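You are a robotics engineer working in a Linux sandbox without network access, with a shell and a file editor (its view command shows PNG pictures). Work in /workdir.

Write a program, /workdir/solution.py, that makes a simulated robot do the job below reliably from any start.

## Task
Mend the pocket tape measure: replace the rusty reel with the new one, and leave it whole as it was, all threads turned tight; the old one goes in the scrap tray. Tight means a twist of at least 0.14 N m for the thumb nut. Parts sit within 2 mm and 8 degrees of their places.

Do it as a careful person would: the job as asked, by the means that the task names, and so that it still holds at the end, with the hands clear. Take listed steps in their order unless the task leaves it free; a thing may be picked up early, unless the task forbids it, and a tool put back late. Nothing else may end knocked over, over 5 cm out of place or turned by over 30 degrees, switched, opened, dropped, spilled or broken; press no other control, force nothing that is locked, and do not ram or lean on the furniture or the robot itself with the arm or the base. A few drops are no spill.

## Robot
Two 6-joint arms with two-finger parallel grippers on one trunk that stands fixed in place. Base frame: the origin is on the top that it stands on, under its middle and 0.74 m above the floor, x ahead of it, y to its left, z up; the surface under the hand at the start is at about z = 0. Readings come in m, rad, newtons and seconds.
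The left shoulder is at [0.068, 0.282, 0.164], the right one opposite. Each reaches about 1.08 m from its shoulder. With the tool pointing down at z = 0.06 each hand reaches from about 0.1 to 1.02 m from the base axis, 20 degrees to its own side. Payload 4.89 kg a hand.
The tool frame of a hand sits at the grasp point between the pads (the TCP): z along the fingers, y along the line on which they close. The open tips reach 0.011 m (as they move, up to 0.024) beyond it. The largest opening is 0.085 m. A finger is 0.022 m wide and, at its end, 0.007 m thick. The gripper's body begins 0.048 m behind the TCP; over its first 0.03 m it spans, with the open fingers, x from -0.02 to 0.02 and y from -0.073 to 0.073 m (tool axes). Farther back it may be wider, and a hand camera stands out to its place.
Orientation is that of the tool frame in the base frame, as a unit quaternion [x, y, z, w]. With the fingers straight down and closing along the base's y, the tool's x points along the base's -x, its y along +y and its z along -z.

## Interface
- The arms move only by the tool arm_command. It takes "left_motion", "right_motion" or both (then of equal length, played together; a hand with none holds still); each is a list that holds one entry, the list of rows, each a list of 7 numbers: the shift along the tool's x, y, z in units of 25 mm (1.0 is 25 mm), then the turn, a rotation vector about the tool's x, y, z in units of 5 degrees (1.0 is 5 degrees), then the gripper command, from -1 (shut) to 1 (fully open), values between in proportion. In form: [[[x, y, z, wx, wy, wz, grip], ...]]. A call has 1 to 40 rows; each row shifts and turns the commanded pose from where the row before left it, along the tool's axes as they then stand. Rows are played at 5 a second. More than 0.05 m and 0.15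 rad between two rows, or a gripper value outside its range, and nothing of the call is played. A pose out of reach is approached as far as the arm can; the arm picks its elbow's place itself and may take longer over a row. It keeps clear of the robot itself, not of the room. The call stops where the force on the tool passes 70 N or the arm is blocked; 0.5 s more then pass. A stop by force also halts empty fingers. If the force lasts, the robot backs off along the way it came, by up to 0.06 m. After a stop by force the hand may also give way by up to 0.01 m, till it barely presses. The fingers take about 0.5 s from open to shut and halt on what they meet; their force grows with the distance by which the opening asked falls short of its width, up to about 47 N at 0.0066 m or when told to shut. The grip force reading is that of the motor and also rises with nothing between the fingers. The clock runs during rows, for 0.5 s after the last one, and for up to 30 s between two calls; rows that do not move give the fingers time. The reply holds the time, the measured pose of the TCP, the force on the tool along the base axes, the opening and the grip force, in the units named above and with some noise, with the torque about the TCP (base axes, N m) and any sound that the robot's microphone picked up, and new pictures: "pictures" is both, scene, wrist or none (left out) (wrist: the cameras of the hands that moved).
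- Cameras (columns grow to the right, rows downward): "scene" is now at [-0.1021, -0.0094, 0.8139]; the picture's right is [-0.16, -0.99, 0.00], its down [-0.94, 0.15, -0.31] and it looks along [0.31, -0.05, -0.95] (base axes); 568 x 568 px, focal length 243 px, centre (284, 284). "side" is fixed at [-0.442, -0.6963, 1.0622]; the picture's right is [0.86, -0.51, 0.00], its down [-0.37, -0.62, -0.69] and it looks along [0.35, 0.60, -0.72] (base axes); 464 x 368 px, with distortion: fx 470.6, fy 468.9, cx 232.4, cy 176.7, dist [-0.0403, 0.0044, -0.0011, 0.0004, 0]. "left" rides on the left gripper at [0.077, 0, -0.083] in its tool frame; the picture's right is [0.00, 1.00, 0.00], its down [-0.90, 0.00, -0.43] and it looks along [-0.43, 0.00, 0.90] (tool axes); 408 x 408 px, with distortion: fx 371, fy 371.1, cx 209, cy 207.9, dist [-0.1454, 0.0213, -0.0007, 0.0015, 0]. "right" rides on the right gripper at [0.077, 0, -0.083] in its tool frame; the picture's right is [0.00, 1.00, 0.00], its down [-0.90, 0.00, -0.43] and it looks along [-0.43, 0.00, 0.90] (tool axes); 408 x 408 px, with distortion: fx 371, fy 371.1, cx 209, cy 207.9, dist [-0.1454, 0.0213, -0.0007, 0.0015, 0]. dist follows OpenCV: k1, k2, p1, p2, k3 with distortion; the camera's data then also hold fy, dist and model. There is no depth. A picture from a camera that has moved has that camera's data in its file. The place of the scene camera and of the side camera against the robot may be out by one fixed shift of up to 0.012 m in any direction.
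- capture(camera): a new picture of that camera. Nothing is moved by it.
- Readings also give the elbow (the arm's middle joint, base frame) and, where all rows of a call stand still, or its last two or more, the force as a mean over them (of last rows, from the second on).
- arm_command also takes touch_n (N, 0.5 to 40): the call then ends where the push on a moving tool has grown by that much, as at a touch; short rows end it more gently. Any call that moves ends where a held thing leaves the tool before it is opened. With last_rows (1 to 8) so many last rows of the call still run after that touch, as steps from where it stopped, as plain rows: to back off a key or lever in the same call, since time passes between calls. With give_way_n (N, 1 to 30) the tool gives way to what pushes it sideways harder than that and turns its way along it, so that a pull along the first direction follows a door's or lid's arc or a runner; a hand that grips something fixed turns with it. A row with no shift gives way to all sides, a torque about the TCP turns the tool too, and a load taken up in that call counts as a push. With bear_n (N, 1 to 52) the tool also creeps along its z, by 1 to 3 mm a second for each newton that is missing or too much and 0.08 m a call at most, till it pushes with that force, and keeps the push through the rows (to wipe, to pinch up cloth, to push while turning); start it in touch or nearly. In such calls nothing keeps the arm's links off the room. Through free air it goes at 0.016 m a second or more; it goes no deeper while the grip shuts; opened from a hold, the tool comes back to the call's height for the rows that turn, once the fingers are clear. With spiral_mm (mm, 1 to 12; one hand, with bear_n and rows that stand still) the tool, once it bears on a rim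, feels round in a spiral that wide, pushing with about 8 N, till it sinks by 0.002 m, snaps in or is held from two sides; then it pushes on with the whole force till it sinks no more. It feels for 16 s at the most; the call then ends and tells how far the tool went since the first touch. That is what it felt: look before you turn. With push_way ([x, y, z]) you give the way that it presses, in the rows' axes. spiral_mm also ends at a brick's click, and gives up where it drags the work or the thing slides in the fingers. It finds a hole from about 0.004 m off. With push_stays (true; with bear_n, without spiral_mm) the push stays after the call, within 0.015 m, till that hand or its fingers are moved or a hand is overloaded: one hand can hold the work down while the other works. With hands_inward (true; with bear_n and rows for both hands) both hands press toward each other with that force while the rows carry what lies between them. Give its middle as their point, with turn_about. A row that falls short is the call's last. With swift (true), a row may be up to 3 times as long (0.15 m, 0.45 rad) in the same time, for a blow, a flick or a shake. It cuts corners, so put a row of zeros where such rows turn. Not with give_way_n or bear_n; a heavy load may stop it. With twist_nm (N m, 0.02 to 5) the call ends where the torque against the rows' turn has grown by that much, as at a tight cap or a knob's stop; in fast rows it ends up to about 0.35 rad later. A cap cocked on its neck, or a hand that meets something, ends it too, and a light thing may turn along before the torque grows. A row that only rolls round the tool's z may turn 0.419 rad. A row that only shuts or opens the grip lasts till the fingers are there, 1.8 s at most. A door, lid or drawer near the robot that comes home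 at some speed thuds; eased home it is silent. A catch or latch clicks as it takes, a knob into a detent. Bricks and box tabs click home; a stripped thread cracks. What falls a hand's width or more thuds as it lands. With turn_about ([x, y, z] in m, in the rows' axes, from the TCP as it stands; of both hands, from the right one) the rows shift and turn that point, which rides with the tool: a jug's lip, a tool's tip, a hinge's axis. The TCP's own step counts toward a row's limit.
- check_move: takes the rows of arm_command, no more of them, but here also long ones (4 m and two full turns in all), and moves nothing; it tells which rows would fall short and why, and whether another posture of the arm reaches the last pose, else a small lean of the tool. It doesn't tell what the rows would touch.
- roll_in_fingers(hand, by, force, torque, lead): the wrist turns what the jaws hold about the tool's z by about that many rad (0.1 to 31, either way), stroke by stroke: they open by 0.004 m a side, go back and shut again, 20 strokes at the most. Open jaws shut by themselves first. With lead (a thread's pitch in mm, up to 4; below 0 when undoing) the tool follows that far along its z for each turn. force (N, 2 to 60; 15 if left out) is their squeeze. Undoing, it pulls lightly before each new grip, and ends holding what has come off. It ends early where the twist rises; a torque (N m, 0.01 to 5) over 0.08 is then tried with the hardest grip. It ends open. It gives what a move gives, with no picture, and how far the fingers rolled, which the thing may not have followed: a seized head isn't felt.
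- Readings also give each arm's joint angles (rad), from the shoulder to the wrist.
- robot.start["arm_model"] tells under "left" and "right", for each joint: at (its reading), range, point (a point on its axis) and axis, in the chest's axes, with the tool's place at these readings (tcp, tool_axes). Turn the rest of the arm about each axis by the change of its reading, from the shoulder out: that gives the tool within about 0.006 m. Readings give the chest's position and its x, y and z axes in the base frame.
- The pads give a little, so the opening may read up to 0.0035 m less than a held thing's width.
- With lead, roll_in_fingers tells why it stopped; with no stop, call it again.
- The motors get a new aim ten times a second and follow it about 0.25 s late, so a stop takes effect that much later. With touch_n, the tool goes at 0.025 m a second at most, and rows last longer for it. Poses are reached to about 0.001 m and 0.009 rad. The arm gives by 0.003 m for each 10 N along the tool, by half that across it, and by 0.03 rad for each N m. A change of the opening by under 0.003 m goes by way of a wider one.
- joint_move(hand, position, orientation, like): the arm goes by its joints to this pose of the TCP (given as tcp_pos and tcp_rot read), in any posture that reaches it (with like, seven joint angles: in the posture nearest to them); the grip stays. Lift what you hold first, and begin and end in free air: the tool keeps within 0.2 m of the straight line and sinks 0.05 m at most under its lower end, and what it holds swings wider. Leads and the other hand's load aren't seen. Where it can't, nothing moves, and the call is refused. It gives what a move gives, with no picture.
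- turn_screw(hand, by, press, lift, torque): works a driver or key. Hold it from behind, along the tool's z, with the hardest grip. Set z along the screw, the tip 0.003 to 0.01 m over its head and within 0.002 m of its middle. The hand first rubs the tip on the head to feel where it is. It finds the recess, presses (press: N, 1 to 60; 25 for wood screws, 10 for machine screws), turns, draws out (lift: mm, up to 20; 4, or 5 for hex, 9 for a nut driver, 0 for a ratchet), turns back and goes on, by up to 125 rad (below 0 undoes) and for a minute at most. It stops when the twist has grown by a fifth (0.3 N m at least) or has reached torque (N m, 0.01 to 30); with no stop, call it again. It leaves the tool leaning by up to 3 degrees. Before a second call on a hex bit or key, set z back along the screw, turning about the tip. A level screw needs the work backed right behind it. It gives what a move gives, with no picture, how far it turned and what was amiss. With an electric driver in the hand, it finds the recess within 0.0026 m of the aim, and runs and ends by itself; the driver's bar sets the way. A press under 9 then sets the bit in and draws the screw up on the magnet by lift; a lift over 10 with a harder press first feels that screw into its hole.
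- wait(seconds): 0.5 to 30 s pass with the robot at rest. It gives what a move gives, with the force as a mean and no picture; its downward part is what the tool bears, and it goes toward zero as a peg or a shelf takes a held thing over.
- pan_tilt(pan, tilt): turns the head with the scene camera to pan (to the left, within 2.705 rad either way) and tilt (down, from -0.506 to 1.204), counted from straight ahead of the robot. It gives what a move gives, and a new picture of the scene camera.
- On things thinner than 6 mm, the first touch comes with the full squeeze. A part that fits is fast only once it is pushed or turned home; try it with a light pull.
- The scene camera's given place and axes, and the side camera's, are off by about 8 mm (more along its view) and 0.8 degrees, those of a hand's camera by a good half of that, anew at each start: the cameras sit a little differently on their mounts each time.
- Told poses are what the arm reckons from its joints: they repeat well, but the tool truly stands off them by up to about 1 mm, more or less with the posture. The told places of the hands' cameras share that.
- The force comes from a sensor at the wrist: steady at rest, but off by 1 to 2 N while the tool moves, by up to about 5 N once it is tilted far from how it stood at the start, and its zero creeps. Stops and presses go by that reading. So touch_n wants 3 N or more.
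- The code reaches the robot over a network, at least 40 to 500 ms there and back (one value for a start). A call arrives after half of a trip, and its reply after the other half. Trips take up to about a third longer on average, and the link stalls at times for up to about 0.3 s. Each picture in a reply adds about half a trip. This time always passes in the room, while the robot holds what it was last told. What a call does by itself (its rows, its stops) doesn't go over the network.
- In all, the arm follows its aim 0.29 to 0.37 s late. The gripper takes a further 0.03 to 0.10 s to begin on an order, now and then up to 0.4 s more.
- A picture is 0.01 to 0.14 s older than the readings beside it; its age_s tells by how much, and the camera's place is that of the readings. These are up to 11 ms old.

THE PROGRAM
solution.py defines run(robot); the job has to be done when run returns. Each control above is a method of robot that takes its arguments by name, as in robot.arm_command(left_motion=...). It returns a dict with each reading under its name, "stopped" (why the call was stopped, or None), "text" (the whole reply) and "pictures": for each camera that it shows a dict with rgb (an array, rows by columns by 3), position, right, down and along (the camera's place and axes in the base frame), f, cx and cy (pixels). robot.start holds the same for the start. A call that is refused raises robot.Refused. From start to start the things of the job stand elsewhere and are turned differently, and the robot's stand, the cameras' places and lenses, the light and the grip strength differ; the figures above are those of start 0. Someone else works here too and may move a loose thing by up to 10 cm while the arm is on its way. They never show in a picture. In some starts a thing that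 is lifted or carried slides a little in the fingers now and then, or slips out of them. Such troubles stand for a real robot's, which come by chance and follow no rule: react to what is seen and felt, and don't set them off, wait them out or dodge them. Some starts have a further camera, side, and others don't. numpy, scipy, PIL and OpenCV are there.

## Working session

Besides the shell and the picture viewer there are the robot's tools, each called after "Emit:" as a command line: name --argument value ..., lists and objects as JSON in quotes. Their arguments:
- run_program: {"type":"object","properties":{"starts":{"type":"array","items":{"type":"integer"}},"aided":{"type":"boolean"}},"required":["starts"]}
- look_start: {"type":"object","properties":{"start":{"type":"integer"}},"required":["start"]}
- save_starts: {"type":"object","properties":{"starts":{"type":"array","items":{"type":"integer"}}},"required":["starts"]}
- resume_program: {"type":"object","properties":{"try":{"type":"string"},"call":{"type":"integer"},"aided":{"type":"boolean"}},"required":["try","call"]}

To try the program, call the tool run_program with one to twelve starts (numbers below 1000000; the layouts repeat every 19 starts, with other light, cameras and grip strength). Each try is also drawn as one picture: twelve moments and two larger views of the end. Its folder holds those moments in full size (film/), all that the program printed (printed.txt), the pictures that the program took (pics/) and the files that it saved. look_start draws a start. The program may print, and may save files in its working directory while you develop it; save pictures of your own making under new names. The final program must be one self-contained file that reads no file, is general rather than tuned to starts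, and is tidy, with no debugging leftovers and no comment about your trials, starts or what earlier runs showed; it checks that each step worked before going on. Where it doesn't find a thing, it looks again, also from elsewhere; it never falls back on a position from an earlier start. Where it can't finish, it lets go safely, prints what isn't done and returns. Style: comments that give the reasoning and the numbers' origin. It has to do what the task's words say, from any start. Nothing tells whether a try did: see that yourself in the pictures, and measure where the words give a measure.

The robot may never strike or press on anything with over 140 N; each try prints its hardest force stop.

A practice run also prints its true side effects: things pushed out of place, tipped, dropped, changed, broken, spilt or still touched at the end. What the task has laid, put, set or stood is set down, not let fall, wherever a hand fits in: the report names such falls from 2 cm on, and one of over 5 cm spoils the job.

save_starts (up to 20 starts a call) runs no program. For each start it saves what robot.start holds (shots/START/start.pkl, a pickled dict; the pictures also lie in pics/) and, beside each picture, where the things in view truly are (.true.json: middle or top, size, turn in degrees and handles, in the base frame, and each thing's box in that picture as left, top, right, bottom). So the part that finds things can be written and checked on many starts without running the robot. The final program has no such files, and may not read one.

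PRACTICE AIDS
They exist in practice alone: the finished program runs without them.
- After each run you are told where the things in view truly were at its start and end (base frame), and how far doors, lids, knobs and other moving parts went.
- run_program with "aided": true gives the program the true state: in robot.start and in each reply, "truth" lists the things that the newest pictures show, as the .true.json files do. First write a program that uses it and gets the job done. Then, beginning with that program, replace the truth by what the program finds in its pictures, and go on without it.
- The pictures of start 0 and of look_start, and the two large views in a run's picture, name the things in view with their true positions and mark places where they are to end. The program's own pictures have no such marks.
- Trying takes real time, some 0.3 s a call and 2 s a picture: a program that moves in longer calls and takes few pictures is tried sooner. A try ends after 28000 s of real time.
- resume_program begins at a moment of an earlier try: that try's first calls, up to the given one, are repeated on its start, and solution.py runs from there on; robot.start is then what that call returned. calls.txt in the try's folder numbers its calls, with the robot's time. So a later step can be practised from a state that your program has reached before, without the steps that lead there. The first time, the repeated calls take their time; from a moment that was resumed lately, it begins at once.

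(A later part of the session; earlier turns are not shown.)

```bash
cd /workdir && wc -l src/*.py && cat src/a_head.py src/b_arm.py
```

```text
   46 src/a_head.py
  373 src/b_arm.py
  419 src/c_vision.py
  976 src/d_job.py
 1814 total
"""Replace the rusty reel of a pocket tape measure."""
from dataclasses import dataclass

import cv2
import numpy as np
from scipy.ndimage import map_coordinates
from scipy.optimize import least_squares
from scipy.spatial.transform import Rotation

UP = np.array([0.0, 0.0, 1.0])
rad = np.radians


class Trouble(Exception):
    """A step did not work. The caller may try it again or give up."""


def wrap(angle):
    return (angle + np.pi) % (2 * np.pi) - np.pi


def unit(angle):
    return np.stack([np.cos(angle), np.sin(angle), np.zeros_like(angle)], -1)


def spin(angle):
    return Rotation.from_rotvec(angle * UP).as_matrix()


def pose(xy, z, yaw, lean=0.0, bank=0.0):
    """A state of a hand: its TCP, and fingers down with the camera's side (tool x) toward yaw.

    lean tips the hand to the camera's side, bank to that of a finger (tool y). The yaw is not wrapped,
    so that it also tells on which side of its range the last joint stands.
    """
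    return np.array([xy[0], xy[1], z, yaw, lean, bank], float)


def tool_axes(states):
    return Rotation.from_euler("ZYX", states[..., 3:] + [0, 0, np.pi]).as_matrix()


def raised(states, by):
    return states + [0, 0, by, 0, 0, 0]


# --------------------------------------------------------------------------------------
# The arms.
# --------------------------------------------------------------------------------------

# Link lengths and offsets, read from robot.start["arm_model"].
SHOULDER_Z, UPPER_ARM, FOREARM = 0.164, 0.425, 0.392
UPPER_OFFSET, WRIST_OFFSET, WRIST_1, WRIST_2, WRIST_TO_TCP = 0.138, 0.134, 0.127, 0.1, 0.242
PAN_LIMIT, ROLL_LIMIT, ELBOW_LIMITS = 2.32, 2.92, (0.3, 2.8)     # a little inside the joints' ranges
NEAREST_WRIST = 0.22                            # nearer to its base the first joint has to race
FULL_OPENING, FINGER_WIDTH, FINGER_THICKNESS = 0.085, 0.022, 0.007
GIVE = 0.0003                                   # m for each N along the tool

# The camera mast as capsules (end, end, radius with a margin), measured in the scene pictures:
# the leaning pole, the round foot and the two long edges of the plate between them.
MAST = [((0, 0, 0.11), (-0.12, 0, 0.8), 0.026), ((0, 0, 0), (0, 0, 0.02), 0.056),
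        ((0.058, 0.013, 0.1), (-0.1, 0.013, 0.1), 0.014),
        ((0.058, -0.013, 0.1), (-0.1, -0.013, 0.1), 0.014)]
# check_move refuses poses that bring links closer than about these distances.
OWN_MARGIN, OTHER_MARGIN = 0.031, 0.023
# The leaflet leans back from its foot: half its width, half its depth and its height.
LEAFLET = np.array([0.21, 0.0965, 0.265])
LEAFLET_MARGIN = 0.02
TRAVEL_Z = 0.34                                 # fingertips pass over the leaflet
FAR_X = 0.42                                    # a wrist stays well short of the wall
HOVER_Z = 0.075                                 # fingertips pass over everything else


def tip_reach(width):
    """How far the fingertips stand out beyond the TCP: they advance on an arc as they shut."""
    return 0.0247 - 0.0137 * (width / FULL_OPENING) ** 2.4


def segment_distance(points, a, b):
    along = b - a
    t = ((points - a) * along).sum(-1) / ((along * along).sum(-1) + 1e-12)
    return np.linalg.norm(points - a - np.clip(t, 0, 1)[..., None] * along, axis=-1)


def leaflet_distance(points, pose):
    """Distance from the wedge that the leaflet fills. Its y axis points away from its face."""
    x, y, z = np.moveaxis((points - [pose[0], pose[1], 0]) @ spin(pose[2]), -1, 0)
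    half_width, half_depth, height = LEAFLET
    slope = np.arctan2(height, 2 * half_depth - 0.01)
    face = z * np.cos(slope) - (y + half_depth) * np.sin(slope)
    return np.max([face, abs(x) - half_width, y - half_depth, z - height], 0)


class Hand:
    """One arm: where it is, what it may touch, and how it gets somewhere."""

    def __init__(self, robot, name, readings):
        self.robot, self.name, self.readings = robot, name, readings
        self.side = 1 if name == "left" else -1
        self.base = np.array(robot.start["arm_model"][name]["point"][0][:2])
        self.other = None
        self.fixtures = list(MAST)
        self.leaflet = None
        self.camera_fix = np.zeros(6)   # how the camera truly sits on its mount
        self.calibration = 0.0          # what that knowledge is worth
        self.load = 0.0                 # radius of what is carried
        self.opening = self.width       # the opening last asked for
        self.aim, self.aim_axes = self.position, self.axes

    # ---- readings
    def reading(self, key):
        return np.array(self.readings[f"{self.name}_{key}"], float)

    @property
    def position(self):
        return self.reading("tcp_pos")

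    @property
    def axes(self):
        return Rotation.from_quat(self.reading("tcp_rot")).as_matrix()

    @property
    def width(self):
        return float(self.reading("width"))

    @property
    def push(self):
        return self.reading("wrist_force")[2]

    def unwrapped_yaw(self, axes):
        joints = self.reading("joint angles")
        near = np.pi + self.side * (joints[6] - joints[0])
        return near + wrap(np.arctan2(axes[1, 0], axes[0, 0]) - near)

    @property
    def state(self):
        """The commanded state."""
        x, y, z = self.aim_axes[2]
        return pose(self.aim, self.aim[2], self.unwrapped_yaw(self.aim_axes), -np.arcsin(x), np.arctan2(-y, -z))

    def at_height(self, z):
        return pose(self.aim, z, *self.state[3:])

    # ---- geometry
    def pan(self, wrist_xy):
        reach = np.asarray(wrist_xy)[..., :2] - self.base
        sideways = np.arcsin(np.minimum(WRIST_OFFSET / np.linalg.norm(reach, axis=-1), 1))
        return np.arctan2(reach[..., 1], reach[..., 0]) + self.side * sideways

    def yaws(self, xy, step=rad(5)):
        """All yaws that the last joint allows above xy."""
        return self.pan(xy) + np.pi + np.arange(-ROLL_LIMIT + 0.03, ROLL_LIMIT, step)

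    def in_range(self, yaws, wrist_xy):
        """These yaws, shifted by whole turns to where the last joint is nearest to its middle."""
        middle = self.pan(wrist_xy) + np.pi
        return middle + wrap(yaws - middle)

    def links(self, states, width):
        """The arm as capsules (end, end, radius) in the elbow-up posture, and its room within joint limits."""
        tcp, axes = states[:, :3], tool_axes(states)
        wrist3 = tcp - WRIST_TO_TCP * axes[..., 2]
        pan = self.pan(wrist3)
        out = unit(pan)
        inward = self.side * np.cross(out, UP)
        fifth_axis = self.side * np.cross(inward, axes[..., 2])
        wrist2 = wrist3 - WRIST_2 * fifth_axis / np.linalg.norm(fifth_axis, axis=1)[:, None]
        upright_roll = states[:, 3] - np.pi - pan
        roll = np.arctan2(-(fifth_axis * axes[..., 1]).sum(1), -(fifth_axis * axes[..., 0]).sum(1))
        roll = upright_roll + wrap(roll - upright_roll)
        wrist1 = wrist2 - WRIST_1 * inward
        shoulder = np.r_[self.base, SHOULDER_Z] + 0 * tcp
        ahead, above = ((wrist1 - shoulder) * out).sum(1), wrist1[:, 2] - SHOULDER_Z
        cosine = (ahead ** 2 + above ** 2 - UPPER_ARM ** 2 - FOREARM ** 2) / (2 * UPPER_ARM * FOREARM)
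        bend = np.arccos(np.clip(cosine, -1, 1))
        lift = np.arctan2(ahead, above) - np.arctan2(FOREARM * np.sin(bend), UPPER_ARM + FOREARM * np.cos(bend))
        elbow = shoulder + UPPER_ARM * (np.sin(lift)[:, None] * out + np.cos(lift)[:, None] * UP)

        def tool(*point):
            return tcp + axes @ np.array(point)

        pad, knuckle = width / 2 + 0.005, 0.037 + width / 7
        capsules = [
            (shoulder - SHOULDER_Z * UP, shoulder - 0.12 * UP, 0.076),
            (shoulder - 0.1 * UP, shoulder + 0.02 * UP, 0.06),
            (shoulder + 0.04 * inward, shoulder + 0.158 * inward, 0.06),
            (shoulder + UPPER_OFFSET * inward, elbow + UPPER_OFFSET * inward, 0.052),
            (elbow + 0.02 * inward, elbow + 0.15 * inward, 0.057),
            (elbow, wrist1, 0.04),
            (wrist1 - 0.02 * inward, wrist2, 0.042),
            (1.2 * wrist2 - 0.2 * wrist3, wrist3, 0.042),
            (tool(0, 0, -0.262), tool(0, 0, -0.115), 0.04),
            (tool(0, -0.03, -0.095), tool(0, 0.03, -0.095), 0.028),
            (tool(0, -knuckle, -0.064), tool(0, knuckle, -0.064), 0.022),
            (tool(0.04, 0, -0.12), tool(0.082, 0, -0.095), 0.022),
            (tool(0, pad, 0.01), tool(0, knuckle, -0.055), 0.013),
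            (tool(0, -pad, 0.01), tool(0, -knuckle, -0.055), 0.013)]
        if self.load:
            capsules.append((tool(0, 0, 0.024), tool(0, 0, 0.024), self.load))
        # Joint limits count as 0.2 m for each radian.
        angles = [PAN_LIMIT - abs(pan), ROLL_LIMIT - abs(roll), bend - ELBOW_LIMITS[0], ELBOW_LIMITS[1] - bend]
        radius = np.linalg.norm(wrist3[:, :2] - self.base, axis=1)
        return capsules, np.minimum(0.2 * np.min(angles, 0), radius - NEAREST_WRIST)

    def clearance(self, states, width=None, other_states=None, meeting=False):
        """Room to spare (m, margins deducted) at each state; below zero it must not be used.

        Where the hands are meeting on purpose, the other gripper does not count.
        """
        states = np.atleast_2d(states)
        capsules, joint_room = self.links(states, self.width if width is None else width)
        centres, radii = [], []
        for a, b, r in capsules[2:]:
            count = int(np.linalg.norm(b[0] - a[0]) / max(0.9 * r, 0.015)) + 2
            centres.append(a[:, None] + np.linspace(0, 1, count)[:, None] * (b - a)[:, None])
            radii.append(np.full(count, r))
        first_wrist = sum(map(len, radii[:4]))
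        centres, radii = np.concatenate(centres, 1), np.concatenate(radii)

        other, _ = self.other.links(np.atleast_2d(self.other.state if other_states is None else other_states),
                                    FULL_OPENING)
        other = [(a[:, None], b[:, None], r + OTHER_MARGIN) for a, b, r in (other[:8] if meeting else other)]
        room = [(segment_distance(centres, np.array(a), np.array(b)) - radii - r).min(1)
                for a, b, r in self.fixtures + other]
        for a, b, r in capsules[:4]:
            gap = segment_distance(centres[:, first_wrist:], a[:, None], b[:, None]) - radii[first_wrist:]
            room.append(gap.min(1) - r - OWN_MARGIN)
        if self.leaflet is not None:
            room.append((leaflet_distance(centres, self.leaflet) - radii).min(1) - LEAFLET_MARGIN)
        # Toward the other arm the robot's own check takes the gripper's body for a wide ball.
        body = (states[:, :3] - 0.1 * tool_axes(states)[..., 2])[:, None]
        room += [segment_distance(body, a, b)[:, 0] - r - 0.064 for a, b, r in other[:5]]
        return np.min(room + [joint_room], 0)

    def column_clearance(self, states, width):
        """For each state, the least clearance on the way down to it, with the other arm parked."""
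        states = np.atleast_2d(states)
        columns = np.concatenate([raised(states, above) for above in (0, 0.022, 0.045)])
        return self.clearance(columns, width, self.other.park_state()).reshape(3, -1).min(0)

    # ---- planning
    def plan(self, goal, floor):
        """Waypoints to goal that keep clear and stay above floor (two random trees, then shortcuts)."""
        start, scale = self.state, np.array([1, 1, 1, 0.1, 0.25, 0.25])
        width = max(self.width, self.opening)
        # An end that is a little too close to something must still be left or reached.
        need = min(0, *self.clearance([start, goal], width)) - 0.001

        def free(a, b):
            count = int(np.linalg.norm((b - a) * scale) / 0.012) + 2
            return self.clearance(np.linspace(a, b, count), width).min() >= need

        if free(start, goal):
            return [goal]
        random = np.random.default_rng(0)
        trees = [[[start]], [[goal]]]           # each node is kept as its path from the root
        for turn in range(1500):
            spread = 0.05 + turn / 1000
            low, high = np.minimum(start, goal), np.maximum(start, goal)
            sample = random.uniform(low - spread / scale, high + spread / scale)
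            # The room is only known to be empty over the table, short of the wall.
            sample[0] = np.clip(sample[0], min(low[0], -0.1), max(high[0], FAR_X))
            sample[1] = np.clip(sample[1], -0.95, 0.95)
            sample[2] = np.clip(sample[2], floor, max(high[2], floor + turn / 1000))
            sample[4:] = np.clip(sample[4:], low[4:], high[4:])
            joined = []
            for tree in trees:
                path = min(tree, key=lambda p: np.linalg.norm((p[-1] - sample) * scale))
                if self.clearance(sample, width)[0] >= need and free(path[-1], sample):
                    tree.append(path + [sample])
                    joined.append(path)
            if len(joined) == 2:
                path = joined[0] + [sample] + joined[1][::-1]
                short, at = [], 0
                while at < len(path) - 1:
                    at = next(k for k in range(len(path) - 1, at, -1) if k == at + 1 or free(path[at], path[k]))
                    short.append(path[at])
                return short
        raise Trouble(f"no clear way for the {self.name} hand")

    # ---- moving
    def row(self, shift=(0, 0, 0), turn=(0, 0, 0)):
        """One row for a shift in the base frame and a turn about the tool's axes; the aim follows it."""
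        row = np.r_[self.aim_axes.T @ np.array(shift, float) / 0.025, np.degrees(turn) / 5,
                    np.clip(2 * self.opening / FULL_OPENING - 1, -1, 1)]
        self.aim = self.aim + shift
        self.aim_axes = self.aim_axes @ Rotation.from_rotvec(turn).as_matrix()
        return row.tolist()

    def line(self, goal, step=0.045):
        """Rows straight to a state, within the limits of 0.05 m and 0.15 rad a row."""
        change = np.asarray(goal, float) - self.state
        count = int(max(np.linalg.norm(change[:3]) / step, np.linalg.norm(change[3:]) / 0.135)) + 1
        rows = []
        for state in np.linspace(self.state, goal, count + 1)[1:]:
            turn = Rotation.from_matrix(self.aim_axes.T @ tool_axes(state)).as_rotvec()
            rows.append(self.row(state[:3] - self.aim, turn))
        return rows

    def roll(self, angle, step=0.41):
        """Rows that turn the upright hand about the vertical (counter-clockwise from above)."""
        count = int(abs(angle) / step) + 1
        return [self.row(turn=(0, 0, -angle / count)) for _ in range(count)]

    def wiggle(self, radius):
        """Rows that spiral out to radius and back in, swinging 1 degree for each mm out of step with that."""
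        count = np.arange(37.0)
        swell = radius * np.sin(np.pi * count / count[-1])
        shifts, turns = swell[:, None] * unit(count), rad(1000 * swell) * np.sin(0.62 * count)
        return [self.row(shift, (0, 0, turn)) for shift, turn in zip(np.diff(shifts, axis=0), np.diff(turns))]

    def still(self, count=1):
        return [self.row() for _ in range(count)]

    def run(self, rows, **options):
        """Play rows, 40 to a call, and keep the aim true. Returns why it stopped, or None."""
        stopped = None
        try:
            for first in range(0, len(rows), 40):
                reply = self.robot.arm_command(**{self.name + "_motion": [rows[first:first + 40]]}, **options)
                self.readings.update(reply)
                stopped = reply["stopped"]
                if stopped:
                    break
        except self.robot.Refused as refusal:
            stopped = f"refused: {refusal}"
        if stopped and ("touch_n" not in options or "measured one" in stopped):
            self.aim, self.aim_axes = self.position, self.axes
        elif stopped or "bear_n" in options:
            self.aim = np.r_[self.aim[:2], self.position[2] - GIVE * max(self.push, 0)]
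        return stopped

    def trust_readings(self, part):
        """In free air the true aim is near the measured pose; this keeps small errors from adding up."""
        self.aim = self.aim + part * (self.position - self.aim)
        turn = Rotation.from_matrix(self.aim_axes.T @ self.axes).as_rotvec()
        self.aim_axes = self.aim_axes @ Rotation.from_rotvec(part * turn).as_matrix()

    def travel(self, goal, floor=HOVER_Z):
        """Go to a state by a clear way that stays above floor, rising to it first."""
        floor = min(floor, goal[2])
        for _ in range(3):
            rows = self.line(self.at_height(floor), 0.02) if self.state[2] < floor - 0.002 else []
            for waypoint in self.plan(goal, floor):
                rows += self.line(waypoint, 0.025 if self.load else 0.045)
            stopped = self.run(rows + self.still())
            arrived = not stopped and np.linalg.norm(self.position - goal[:3]) < 0.004
            self.trust_readings(0.5 if arrived else 1)
            if self.load and not self.holding:
                raise Trouble(f"the {self.name} hand lost its load")
            if arrived:
                return
        raise Trouble(f"the {self.name} hand did not arrive ({stopped})")

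    def rise(self, z, step=0.02):
        if self.state[2] < z:
            self.run(self.line(self.at_height(z), step))

    def feel_down(self, slow_from, lowest, force=3.0):
        """Sink until something is touched, and say whether it was.

        A stop takes 0.3 s, so from slow_from on the hand creeps, which keeps the push under 10 N.
        """
        for z, step, limit in ((slow_from, 0.005, force + 2), (lowest, 0.0012, force)):
            if self.state[2] > z + 0.0005 and self.run(self.line(self.at_height(z), step) + self.still(), touch_n=limit):
                return True
        return self.push > force

    def twist_at_rest(self, readings=1):
        """The torque about the vertical. Straight after a move it still holds what the friction lets go of."""
        twists = []
        for _ in range(readings):
            self.readings.update(self.robot.wait(seconds=0.5))
            twists.append(self.reading("moment")[2])
        return float(np.mean(twists))

    def unload(self):
        """Take back what the arm has given, so that it does not spring down as the fingers open."""
        if self.push > 2:
            self.run(self.line(self.at_height(self.position[2]), 0.004))

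    def fingers(self, opening):
        """A lone row for the grip lasts until the fingers are there."""
        self.opening = opening
        self.run(self.still())

    @property
    def holding(self):
        return self.opening == 0 and self.width > 0.002

    def park_state(self):
        """Swung out and back with the upper arm upright, which frees all the table between the arms."""
        pan = self.side * rad(130)
        xy = self.base + (0.43 * unit(pan) + WRIST_OFFSET * self.side * np.cross(unit(pan), UP))[:2]
        return pose(xy, 0.5, pan + np.pi)

    def to_gate(self):
        """To the state over the work from which the arm swings out, high above anything on the table."""
        xy = (0.28, self.side * 0.18)
        self.travel(pose(xy, TRAVEL_Z + 0.02, self.pan(xy) + np.pi),
                    TRAVEL_Z if self.state[2] > TRAVEL_Z - 0.01 else HOVER_Z)

    def park(self):
        if self.state[2] < TRAVEL_Z - 0.01:
            self.to_gate()
        self.travel(self.park_state(), TRAVEL_Z)


def make_hands(robot):
    readings = dict(robot.start)
    left, right = Hand(robot, "left", readings), Hand(robot, "right", readings)
    left.other, right.other = right, left
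    for name, picture in robot.start["pictures"].items():
        if name not in ("left", "right"):
            for hand in (left, right):
                hand.fixtures.append((picture["position"], picture["position"], 0.07))
    return left, right
```

```bash
cd /workdir && cat src/c_vision.py
```

```text
# --------------------------------------------------------------------------------------
# Seeing. A place is (x, y, z of the foot, yaw, tilt about x, tilt about y). A part's frame
# has its origin on the post's axis and x along the tape's tail. Sizes are measured in
# rectified pictures of the hand cameras.
# --------------------------------------------------------------------------------------

X, Y, Z, YAW, TILT_X, TILT_Y = range(6)

POST_TOP, CASE_FLOOR, CASE_RIM, CASE_LIP = 0.034, 0.003, 0.011, 0.0133
COVER_HEIGHT, REEL_HEIGHT, NUT_HEIGHT = 0.014, 0.018, 0.011
NUT_SEAT = CASE_RIM + COVER_HEIGHT
TRAY_FLOOR, TRAY_RIM = 0.004, 0.026
# Case and cover: a round of 20 degree facets that runs out into a square corner.
SHELL = np.r_[0.0287 * unit(rad(np.arange(30.0, 271, 20)))[:, :2], [[0.0307, -0.0287], [0.0307, 0.0035]]]
TAIL = np.array([[0.016, -0.0234], [0.034, -0.0234], [0.034, -0.0218], [0.016, -0.0218]])


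def circle(radius, count=48):
    normals = unit(np.linspace(0, 2 * np.pi, count, endpoint=False))
    return radius * normals, normals


def polygon(corners, spacing=0.003):
    """Points along a counter-clockwise outline, away from its corners, with outward normals."""
    corners = np.c_[corners, np.zeros(len(corners))]
    points, normals = [], []
    for a, b in zip(corners, np.roll(corners, -1, 0)):
        length = np.linalg.norm(b - a)
        for t in np.linspace(0, 1, int(length / spacing) + 2)[1:-1]:
            points.append(a + t * (b - a))
            normals.append(np.cross(b - a, UP) / length)
    return np.array(points), np.array(normals)


def inside(outline, wall=0.0):
    """The outline moved in by wall, and seen as the edge of a hole."""
    points, normals = outline
    return points - wall * normals, -normals


def at_heights(points, *heights):
    return np.concatenate([points + z * UP for z in heights])


# What the mast covers in a picture: its plate, its foot and its pole.
MAST_SOLIDS = [np.array([[x, y, z] for x in (-0.11, 0.078) for y in (-0.028, 0.028) for z in (0.088, 0.112)]),
               at_heights(circle(0.052, 12)[0], 0, 0.04),
               np.concatenate([circle(0.022, 6)[0] + end for end in MAST[0][:2]])]


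def corner_of(outline):
    return outline[0][np.linalg.norm(outline[0], axis=1) > 0.032]


@dataclass
class Look:
    """How a part shows from above."""
    top: float      # the height over its foot at which the rings are laid
    rings: list     # (colour, inner radius, outer radius, wanted there or not): these find it
    marks: tuple    # (colour, points) that lie off its round body: these tell its yaw
    edges: list     # (outline, low z, high z, shade that falls across it): these measure it

    @property
    def radius(self):
        return max(outer for _, _, outer, wanted in self.rings if wanted)

    @property
    def main_edge(self):
        """The look with only the round edge on its top, which needs no yaw."""
        return Look(self.top, self.rings, self.marks, self.edges[:1])


def cover_look(foot):
    top = foot + COVER_HEIGHT
    return Look(top, [("label", 0.0145, 0.021, True), ("dark", 0.0245, 0.0275, True)],
                ("black", at_heights(corner_of(inside(polygon(SHELL), 0.002)), top)),
                [(circle(0.0232, 72), top, top, "bright"), (polygon(SHELL), top - 0.0039, top, "cool")])


TAIL_MARKS = at_heights(polygon(TAIL, 0.002)[0], 0.006, 0.01, 0.015)
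CASE_MARKS = ("yellow", at_heights(corner_of(inside(polygon(SHELL), 0.0015)), 0.008, CASE_RIM))
CASE_EDGE = (polygon(SHELL), 0.0018, 0.0113, "orange")
REEL_TOP = CASE_FLOOR + REEL_HEIGHT
HUB = circle(0.0143)
NEW_RINGS = [("yellow", 0.016, 0.021, True), ("pale", 0.006, 0.009, True), ("pale", 0.009, 0.0125, True)]
RUSTY_RINGS = [("rust", 0.016, 0.021, True), ("grey", 0.006, 0.012, True)]

COVER, CLOSED_CASE = cover_look(0), cover_look(CASE_RIM)
NEW_REEL = Look(REEL_HEIGHT, NEW_RINGS, ("yellow", TAIL_MARKS),
                [(HUB, REEL_HEIGHT, REEL_HEIGHT, "blue"), (circle(0.0225), 0.0024, 0.0167, "orange"),
                 (polygon(TAIL, 0.001), 0.0034, 0.0163, "orange")])
RUSTY_REEL = Look(REEL_HEIGHT, RUSTY_RINGS, ("rust", TAIL_MARKS),
                  [(inside(HUB), REEL_HEIGHT, REEL_HEIGHT, "reddish")])
EMPTY_CASE = Look(0.008, [("yellow", 0.0245, 0.0285, True), ("black", 0.008, 0.018, True)], CASE_MARKS,
                  [(inside(polygon(SHELL), 0.003), CASE_FLOOR, CASE_LIP, "orange"), CASE_EDGE])
RUSTY_IN_CASE = Look(REEL_TOP, RUSTY_RINGS, CASE_MARKS, [(inside(HUB), REEL_TOP, REEL_TOP, "reddish"), CASE_EDGE])
NEW_IN_CASE = Look(REEL_TOP, NEW_RINGS, CASE_MARKS, [(HUB, REEL_TOP, REEL_TOP, "blue"), CASE_EDGE])
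NUT = Look(NUT_HEIGHT, [("grey", 0.004, 0.009, True), ("bare", 0.019, 0.025, True)], None,
           [(circle(0.0096), NUT_HEIGHT, NUT_HEIGHT, "steel dull"),
            (inside(circle(0.003, 20)), NUT_HEIGHT, NUT_HEIGHT, "steel")])
# A nut that fell may lie on anything, or on its knurled side.
FALLEN_NUT = Look(NUT_HEIGHT, [("dark", 0, 0.002, True), ("grey", 0.004, 0.009, True), ("black", 0.004, 0.009, False)],
                  None, NUT.edges)
NUT_ON_SIDE = Look(0.017, [("grey", 0, 0.005, True), ("black", 0, 0.005, False), ("grey", 0.014, 0.018, False)], None, [])
SCRAP_TRAY = Look(0.015, [("red", 0.03, 0.06, True), ("red", 0.06, 0.075, True), ("red", 0.095, 0.11, False)],
                  None, [])


def ramp(value, none, full):
    return np.clip((value - none) / (full - none), 0, 1)


def table_colour(rgb):
    """The commonest colour near that of the wood; dividing by it cancels light and colour cast."""
    pixels = rgb[::4, ::4].reshape(-1, 3)
    hues, hue = np.log(pixels[:, :2] / pixels[:, 1:]), np.array([0.21, 0.37])
    colour = np.array([135.0, 110.0, 76.0])
    for reach in (0.15, 0.1, 0.07, 0.07):
        near = np.linalg.norm(hues - hue, axis=1) < reach
        if near.mean() > 0.03:
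            hue, colour = np.median(hues[near], 0), np.median(pixels[near], 0)
    return colour


class View:
    """One picture of a hand's camera."""

    def __init__(self, hand, picture=None):
        self.hand = hand
        self.picture = picture or hand.robot.capture(camera=hand.name)["pictures"][hand.name]
        self.tcp, self.tool = hand.position, hand.axes
        rgb = cv2.GaussianBlur(self.picture["rgb"].astype(np.float32), (0, 0), 0.8) + 4
        wood = table_colour(rgb)
        r, g, b = np.moveaxis(rgb / wood.astype(np.float32), -1, 0)
        # Against the wood at 0: yellow and orange 0.45 to 0.8, anything colourless -0.3 to -0.5.
        yellowness = 1 - b / g
        # Against the wood at 0: orange 0.13, rust 0.25, the red tray 0.6.
        redness = 1 - g / r
        yellow = ramp(yellowness, 0.25, 0.45) * ramp(redness, 0.45, 0.35)
        glare = ramp(r, 1.1, 1.35) * ramp(yellowness, -0.2, 0) * ramp(redness, 0.45, 0.35)
        self.maps = {
            "yellow": yellow,
            "label": np.maximum(yellow, glare),
            "rust": ramp(redness, 0.12, 0.2) * ramp(redness, 0.5, 0.4) * ramp(yellowness, 0.4, 0.3),
            "red": ramp(redness, 0.35, 0.48),
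            "grey": ramp(yellowness, -0.08, -0.22) * ramp(redness, 0.15, 0.05),
            "dark": ramp(r, 0.85, 0.45),
            "black": ramp(r, 0.85, 0.55) * ramp(yellowness, 0.1, -0.15),
            "pale": ramp(r, 0.8, 1.1) * ramp(yellowness, 0.1, -0.15),
            "bare": ramp(abs(yellowness - 0.04), 0.26, 0.18) * ramp(abs(redness - 0.02), 0.16, 0.11),
            # Edges are measured in plain sums of channels, which blur does not shift.
            "orange": r - b, "blue": b / 2, "reddish": 3 * (r - g), "cool": b - r * wood[0] / wood[2],
            "steel": 2 * b - r, "bright": r, "dull": -r,
            "seen": np.ones_like(r)}
        width = hand.width
        for side in (-1, 1):
            self.hide(self.tcp + np.array([[x, side * y, z] for x in (-0.0125, 0.0125) for y, z in (
                (width / 2 - 0.001, tip_reach(width) + 0.001), (width / 2 + 0.01, tip_reach(width) + 0.001),
                (width / 2 - 0.001, -0.02), (width / 2 + 0.03, -0.02))]) @ self.tool.T)
        for solid in MAST_SOLIDS:
            self.hide(solid)

    def frame(self, fix=None):
        """The camera's place and axes, corrected by a shift and a turn in its own axes."""
        fix = self.hand.camera_fix if fix is None else fix
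        told = np.array([self.picture[axis] for axis in ("right", "down", "along")]).T
        return self.picture["position"] + told @ fix[:3], told @ Rotation.from_rotvec(fix[3:]).as_matrix()

    def project(self, points, fix=None):
        origin, axes = self.frame(fix)
        x, y, depth = np.moveaxis((points - origin) @ axes, -1, 0)
        depth = np.maximum(depth, 1e-4)
        x, y = x / depth, y / depth
        k1, k2, p1, p2, k3 = self.picture.get("dist", np.zeros(5))
        r2 = np.minimum(x * x + y * y, 1)       # the lens model only holds inside the picture
        radial = 1 + r2 * (k1 + r2 * (k2 + r2 * k3))
        xy, xx, yy = np.clip([x * y, x * x, y * y], -1, 1)
        x, y = x * radial + 2 * p1 * xy + p2 * (r2 + 2 * xx), y * radial + 2 * p2 * xy + p1 * (r2 + 2 * yy)
        f = self.picture["f"]
        return np.stack([f * x + self.picture["cx"], self.picture.get("fy", f) * y + self.picture["cy"]], -1)

    def hide(self, corners):
        """Take what a solid covers as not seen. Points between its corners stand in for those behind the camera."""
        origin, axes = self.frame()
        points = np.linspace(corners[:, None], corners, 9).reshape(-1, 3)
        points = points[(points - origin) @ axes[:, 2] > 0.01]
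        if len(points):
            hull = cv2.convexHull(np.clip(self.project(points), -5000, 5000).astype(np.int32))
            cv2.fillConvexPoly(self.maps["seen"], hull, 0)

    def read(self, name, pixels):
        return map_coordinates(self.maps[name], [pixels[..., 1], pixels[..., 0]], order=1)

    def sample(self, name, points):
        pixels = self.project(points)
        return self.read(name, pixels) * self.read("seen", pixels)


def tilt_of(place):
    return Rotation.from_rotvec([place[TILT_X], place[TILT_Y], 0])


def axes_of(place):
    return tilt_of(place).as_matrix() @ spin(place[YAW])


def to_base(points, place):
    return points @ axes_of(place).T + place[:3]


def ground(centre, half, cell, z=0.0):
    steps = np.arange(-half, half + cell / 2, cell)
    x, y = np.meshgrid(centre[0] + steps, centre[1] + steps, indexing="ij")
    return np.stack([x, y, np.full_like(x, z)], -1)


def ring_kernel(inner, outer, cell):
    radius = np.linalg.norm(ground((0, 0), cell * np.ceil(outer / cell), cell), axis=-1)
    kernel = ((radius >= inner) & (radius <= outer)).astype(np.float32)
    return kernel / kernel.sum()


def detect(views, look, foot, centre, half, taken=()):
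    """The likeliest place of a part within half of centre, and its score (0 to 1).

    Only what truly lies at that height falls on the same spot in all views.
    """
    cell, rim = max(0.001, half / 300), max(ring[2] for ring in look.rings)
    grid = ground(centre, half + rim, cell, foot + look.top)
    total, shown, table = 0, 0, 0
    for view in views:
        pixels = view.project(grid)
        score = seen = view.read("seen", pixels)
        for colour, inner, outer, wanted in look.rings:
            share = cv2.filter2D(view.read(colour, pixels) * seen, -1, ring_kernel(inner, outer, cell))
            score = score * (share if wanted else 1 - share)
        total, shown = total + score, shown + seen
        table = np.maximum(table, view.read("bare", pixels) * seen)
    score = total / np.maximum(shown, 1) * (abs(grid[..., :2] - centre[:2]).max(-1) <= half)
    if half > 0.2:      # a wide search also sees the floor, where no wood of the table is near
        score *= ramp(cv2.filter2D(table, -1, ring_kernel(0.05, 0.12, cell)), 0.1, 0.3)
    for other in taken:
        score[np.linalg.norm(grid[..., :2] - other[:2], axis=-1) < 0.03] = 0
    best = grid.reshape(-1, 3)[score.argmax()]
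    peak = (score >= 0.9 * score.max()) & (np.linalg.norm(grid - best, axis=-1) < 0.02)
    return np.r_[grid[peak].mean(0)[:2], foot, 0, 0, 0], float(score.max())


def find_yaw(views, look, place):
    yaws = rad(np.arange(0.0, 360, 2))
    colour, marks = look.marks
    points = np.array([marks @ spin(yaw).T for yaw in yaws]) @ tilt_of(place).as_matrix().T + place[:3]
    score = sum(view.sample(colour, points).mean(1) for view in views)
    peak = (score >= 0.85 * score.max()) & (abs(wrap(yaws - yaws[score.argmax()])) < 0.3)
    return np.angle(np.exp(1j * yaws[peak]).sum())


def match_edges(view, look, place, fix, reach):
    """For the points of a part's silhouettes: where the picture has an edge within reach (pixels)."""
    eye, axes = view.frame(fix)[0], axes_of(place)
    offsets = np.arange(-reach - 0.5, reach + 0.6, 0.25)
    matches = []
    for (points, normals), low, high, shades in look.edges:
        outward = normals @ axes.T
        # A wall that faces the camera ends at its foot, one that faces away at its top.
        facing = ((eye - to_base(points, place)) * outward).sum(1) > 0
        points = points + np.where(facing, low, high)[:, None] * UP
        spots = to_base(points, place)
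        pixels = view.project(spots, fix)
        tangent = view.project(spots + 0.001 * np.cross(axes[:, 2], outward), fix) - pixels
        across = tangent[:, ::-1] * [-1, 1] / np.linalg.norm(tangent, axis=1)[:, None]
        across *= np.sign(((view.project(spots + 0.001 * outward, fix) - pixels) * across).sum(1))[:, None]
        line = pixels[:, None] + offsets[:, None] * across[:, None]
        fall = np.max([view.read(shade, line - 0.5 * across[:, None]) - view.read(shade, line + 0.5 * across[:, None])
                       for shade in shades.split()], 0)
        best = fall.argmax(1)
        near = np.maximum(fall - 0.75 * fall.max(1)[:, None], 1e-9) * (abs(offsets - offsets[best, None]) < 1.5)
        found = pixels + across * ((near @ offsets) / near.sum(1))[:, None]
        weight = ramp(fall.max(1), 0.02, 0.1) * (abs(offsets[best]) <= reach)
        seen = view.read("seen", line).min(1) > 0.99
        matches.append([values[seen] for values in (points, found, across, weight)])
    return [np.concatenate(values) for values in zip(*matches)]


def fit(views, look, place, free, reaches=(6, 3, 2), with_camera=False):
    """Move the part's edges onto those in the views. Returns its place and the share that agree.

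    with_camera also finds the camera's place on its mount, and keeps it.
    """
    if not look.edges:
        return place, 0.0
    free = list(free) + (list(range(6, 12)) if with_camera else [])
    values = np.r_[place, views[0].hand.camera_fix]
    # Lengths in m and angles in rad that would be no surprise; they only hold what the edges leave open.
    usual = np.array([0.02, 0.02, 0.02, 0.5, 0.5, 0.5, 0.008, 0.008, 0.012, 0.01, 0.01, 0.01])[free]
    first = np.r_[place, np.zeros(6)][free]

    def misses(trial):
        values[free] = trial
        return np.concatenate([((view.project(to_base(points, values), values[6:]) - found) * across).sum(1)
                               for view, (points, found, across, _) in zip(views, matches)])

    for reach in reaches:
        matches = [match_edges(view, look, values, values[6:], reach) for view in views]
        weights = np.concatenate([match[3] for match in matches])
        if weights.sum() < 10:
            return place, 0.0
        result = least_squares(lambda trial: np.r_[misses(trial) * weights, (trial - first) / usual],
                               values[free], loss="cauchy", f_scale=reach / 5, x_scale=usual)
        agree = float(((abs(misses(result.x)) < 0.9) * weights).mean())
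    if with_camera:
        views[0].hand.camera_fix = values[6:].copy()
    return values[:6].copy(), agree


def measure(views, look, place, free=(X, Y, YAW)):
    """From a rough place to a fine one."""
    if look.marks is None:
        return fit(views, look, place, [axis for axis in free if axis != YAW])
    place = place.copy()
    for _ in range(2):
        place[YAW] = find_yaw(views, look, place)
        place, agree = fit(views, look, place, free)
    return place, agree


def measure_askew(views, look, place):
    """From a rough place to a fine one with height and tilt; this takes views from several sides."""
    if look is NUT_ON_SIDE:
        # The knurls run along the axis, so the brightness changes across it.
        patch = ground(place, 0.004, 0.0004, place[Z] + look.top)
        slopes = [np.gradient(view.sample("bright", patch)) for view in views]
        doubled = np.concatenate([(along_x + 1j * along_y).ravel() ** 2 for along_x, along_y in slopes])
        return np.r_[place[:3], np.angle(-doubled.sum()) / 2, 0, 0], abs(doubled.sum()) / (abs(doubled).sum() + 1e-9)
    place, _ = fit(views, look.main_edge, place, (X, Y, Z, TILT_X, TILT_Y), (10, 8, 6, 4, 3, 2))
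    return measure(views, look, place, range(6))


def calibrate(views, look, place):
    """Find how the camera sits on its mount from several views of one part at a known height."""
    hand = views[0].hand
    before, hand.camera_fix = hand.camera_fix, np.zeros(6)
    place = place.copy()
    place[YAW] = find_yaw(views, look, place) if look.marks else 0
    place, _ = fit(views, look.main_edge, place, (X, Y), (20, 12, 8, 5, 3), with_camera=True)
    place, _ = measure(views, look, place)
    place, agree = fit(views, look, place, (X, Y, YAW), (3, 2), with_camera=True)
    if agree < 0.45:
        hand.camera_fix = before
    return agree >= 0.45


def share(views, colour, points):
    """How much of what is seen of these points has that colour."""
    return (sum(view.sample(colour, points).sum() for view in views)
            / (sum(view.sample("seen", points).sum() for view in views) + 1e-6))


def disc(place, inner, outer, z=0.0):
    points = ground(place, outer, 0.002, z).reshape(-1, 3)
    radius = np.linalg.norm(points[:, :2] - place[:2], axis=1)
    return points[(radius >= inner) & (radius <= outer)]


def around(look, place):
    """Points just outside a part."""
    return disc(place, look.radius + 0.005, look.radius + 0.015)


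def floor_under(views, look, place):
    """The height of what a part lies on: the table or a tray, told by the colour around it."""
    points = around(look, place)
    in_tray = share(views, "grey", points) + share(views, "red", points) > share(views, "bare", points)
    return TRAY_FLOOR if in_tray else 0.0


def nut_shows(view, place):
    """The side of the nut that faces the camera is black; without it the label shows there."""
    points, normals = circle(0.0098)
    toward = view.frame()[0] - place[:3]
    facing = normals @ toward > 0.6 * np.linalg.norm(toward[:2])
    return share([view], "dark", at_heights(points[facing], NUT_SEAT + 0.007, NUT_SEAT + 0.009) + place[:3]) > 0.4


def leaflet_corners(leaflet):
    half_width, half_depth, height = LEAFLET + 0.005
    return to_base(np.array([[x, y, z] for x in (-half_width, half_width) for y, z in (
        (-half_depth, 0), (half_depth, 0), (half_depth, height))]), np.r_[leaflet[:2], 0, leaflet[2], 0, 0])


def find_leaflet(views):
    """The leaflet's foot is a straight step from wood to paper, with printed paper rising behind it.

    Its sloping sides show steps too, but those do not fall on one line of the table in all views.
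    """
    half_width, half_depth, height = LEAFLET
    cell = 0.004
    grid = ground((0, 0), 0.552, cell)
    maps = [np.stack([view.sample(name, grid) for view in views], -1).astype(np.float32)
            for name in ("blue", "bare", "seen")]
    face = np.array([[x, (2 * t - 1) * half_depth, t * height]
                     for x in np.linspace(-0.2, 0.2, 21) for t in np.linspace(0.05, 0.6, 12)])
    middle, best = (len(grid) - 1) / 2, (0.15, None)
    for yaw in rad(np.arange(-180.0, 180, 1.5)):
        # Rows of the turned maps run along the leaflet's x, columns along its y.
        turn = cv2.getRotationMatrix2D((middle, middle), -np.degrees(yaw), 1)
        blue, bare, known = (cv2.warpAffine(image, turn, image.shape[:2]) for image in maps)
        step = ramp(np.roll(blue, -2, 1) - np.roll(blue, 1, 1), 0.03, 0.2) * np.roll(bare, 3, 1)
        votes = (step - 0.4) * (np.roll(known, -2, 1) * np.roll(known, 1, 1) > 0.99)
        votes = cv2.blur(votes.sum(-1).astype(np.float32), (1, int(2 * half_width / cell)))
        row, column = np.unravel_index(votes.argmax(), votes.shape)
        place = np.r_[spin(yaw) @ [(row - middle) * cell, (column - middle) * cell + half_depth, 0], yaw, 0, 0]
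        paper, ink = (share(views, colour, to_base(face, place)) for colour in ("pale", "dark"))
        score = votes.max() * ramp(paper, 0.15, 0.4) * ramp(ink, 0.03, 0.15) * ramp(paper + ink, 0.5, 0.8)
        if score > best[0]:
            best = (score, place[[X, Y, YAW]])
    return best[1]
```

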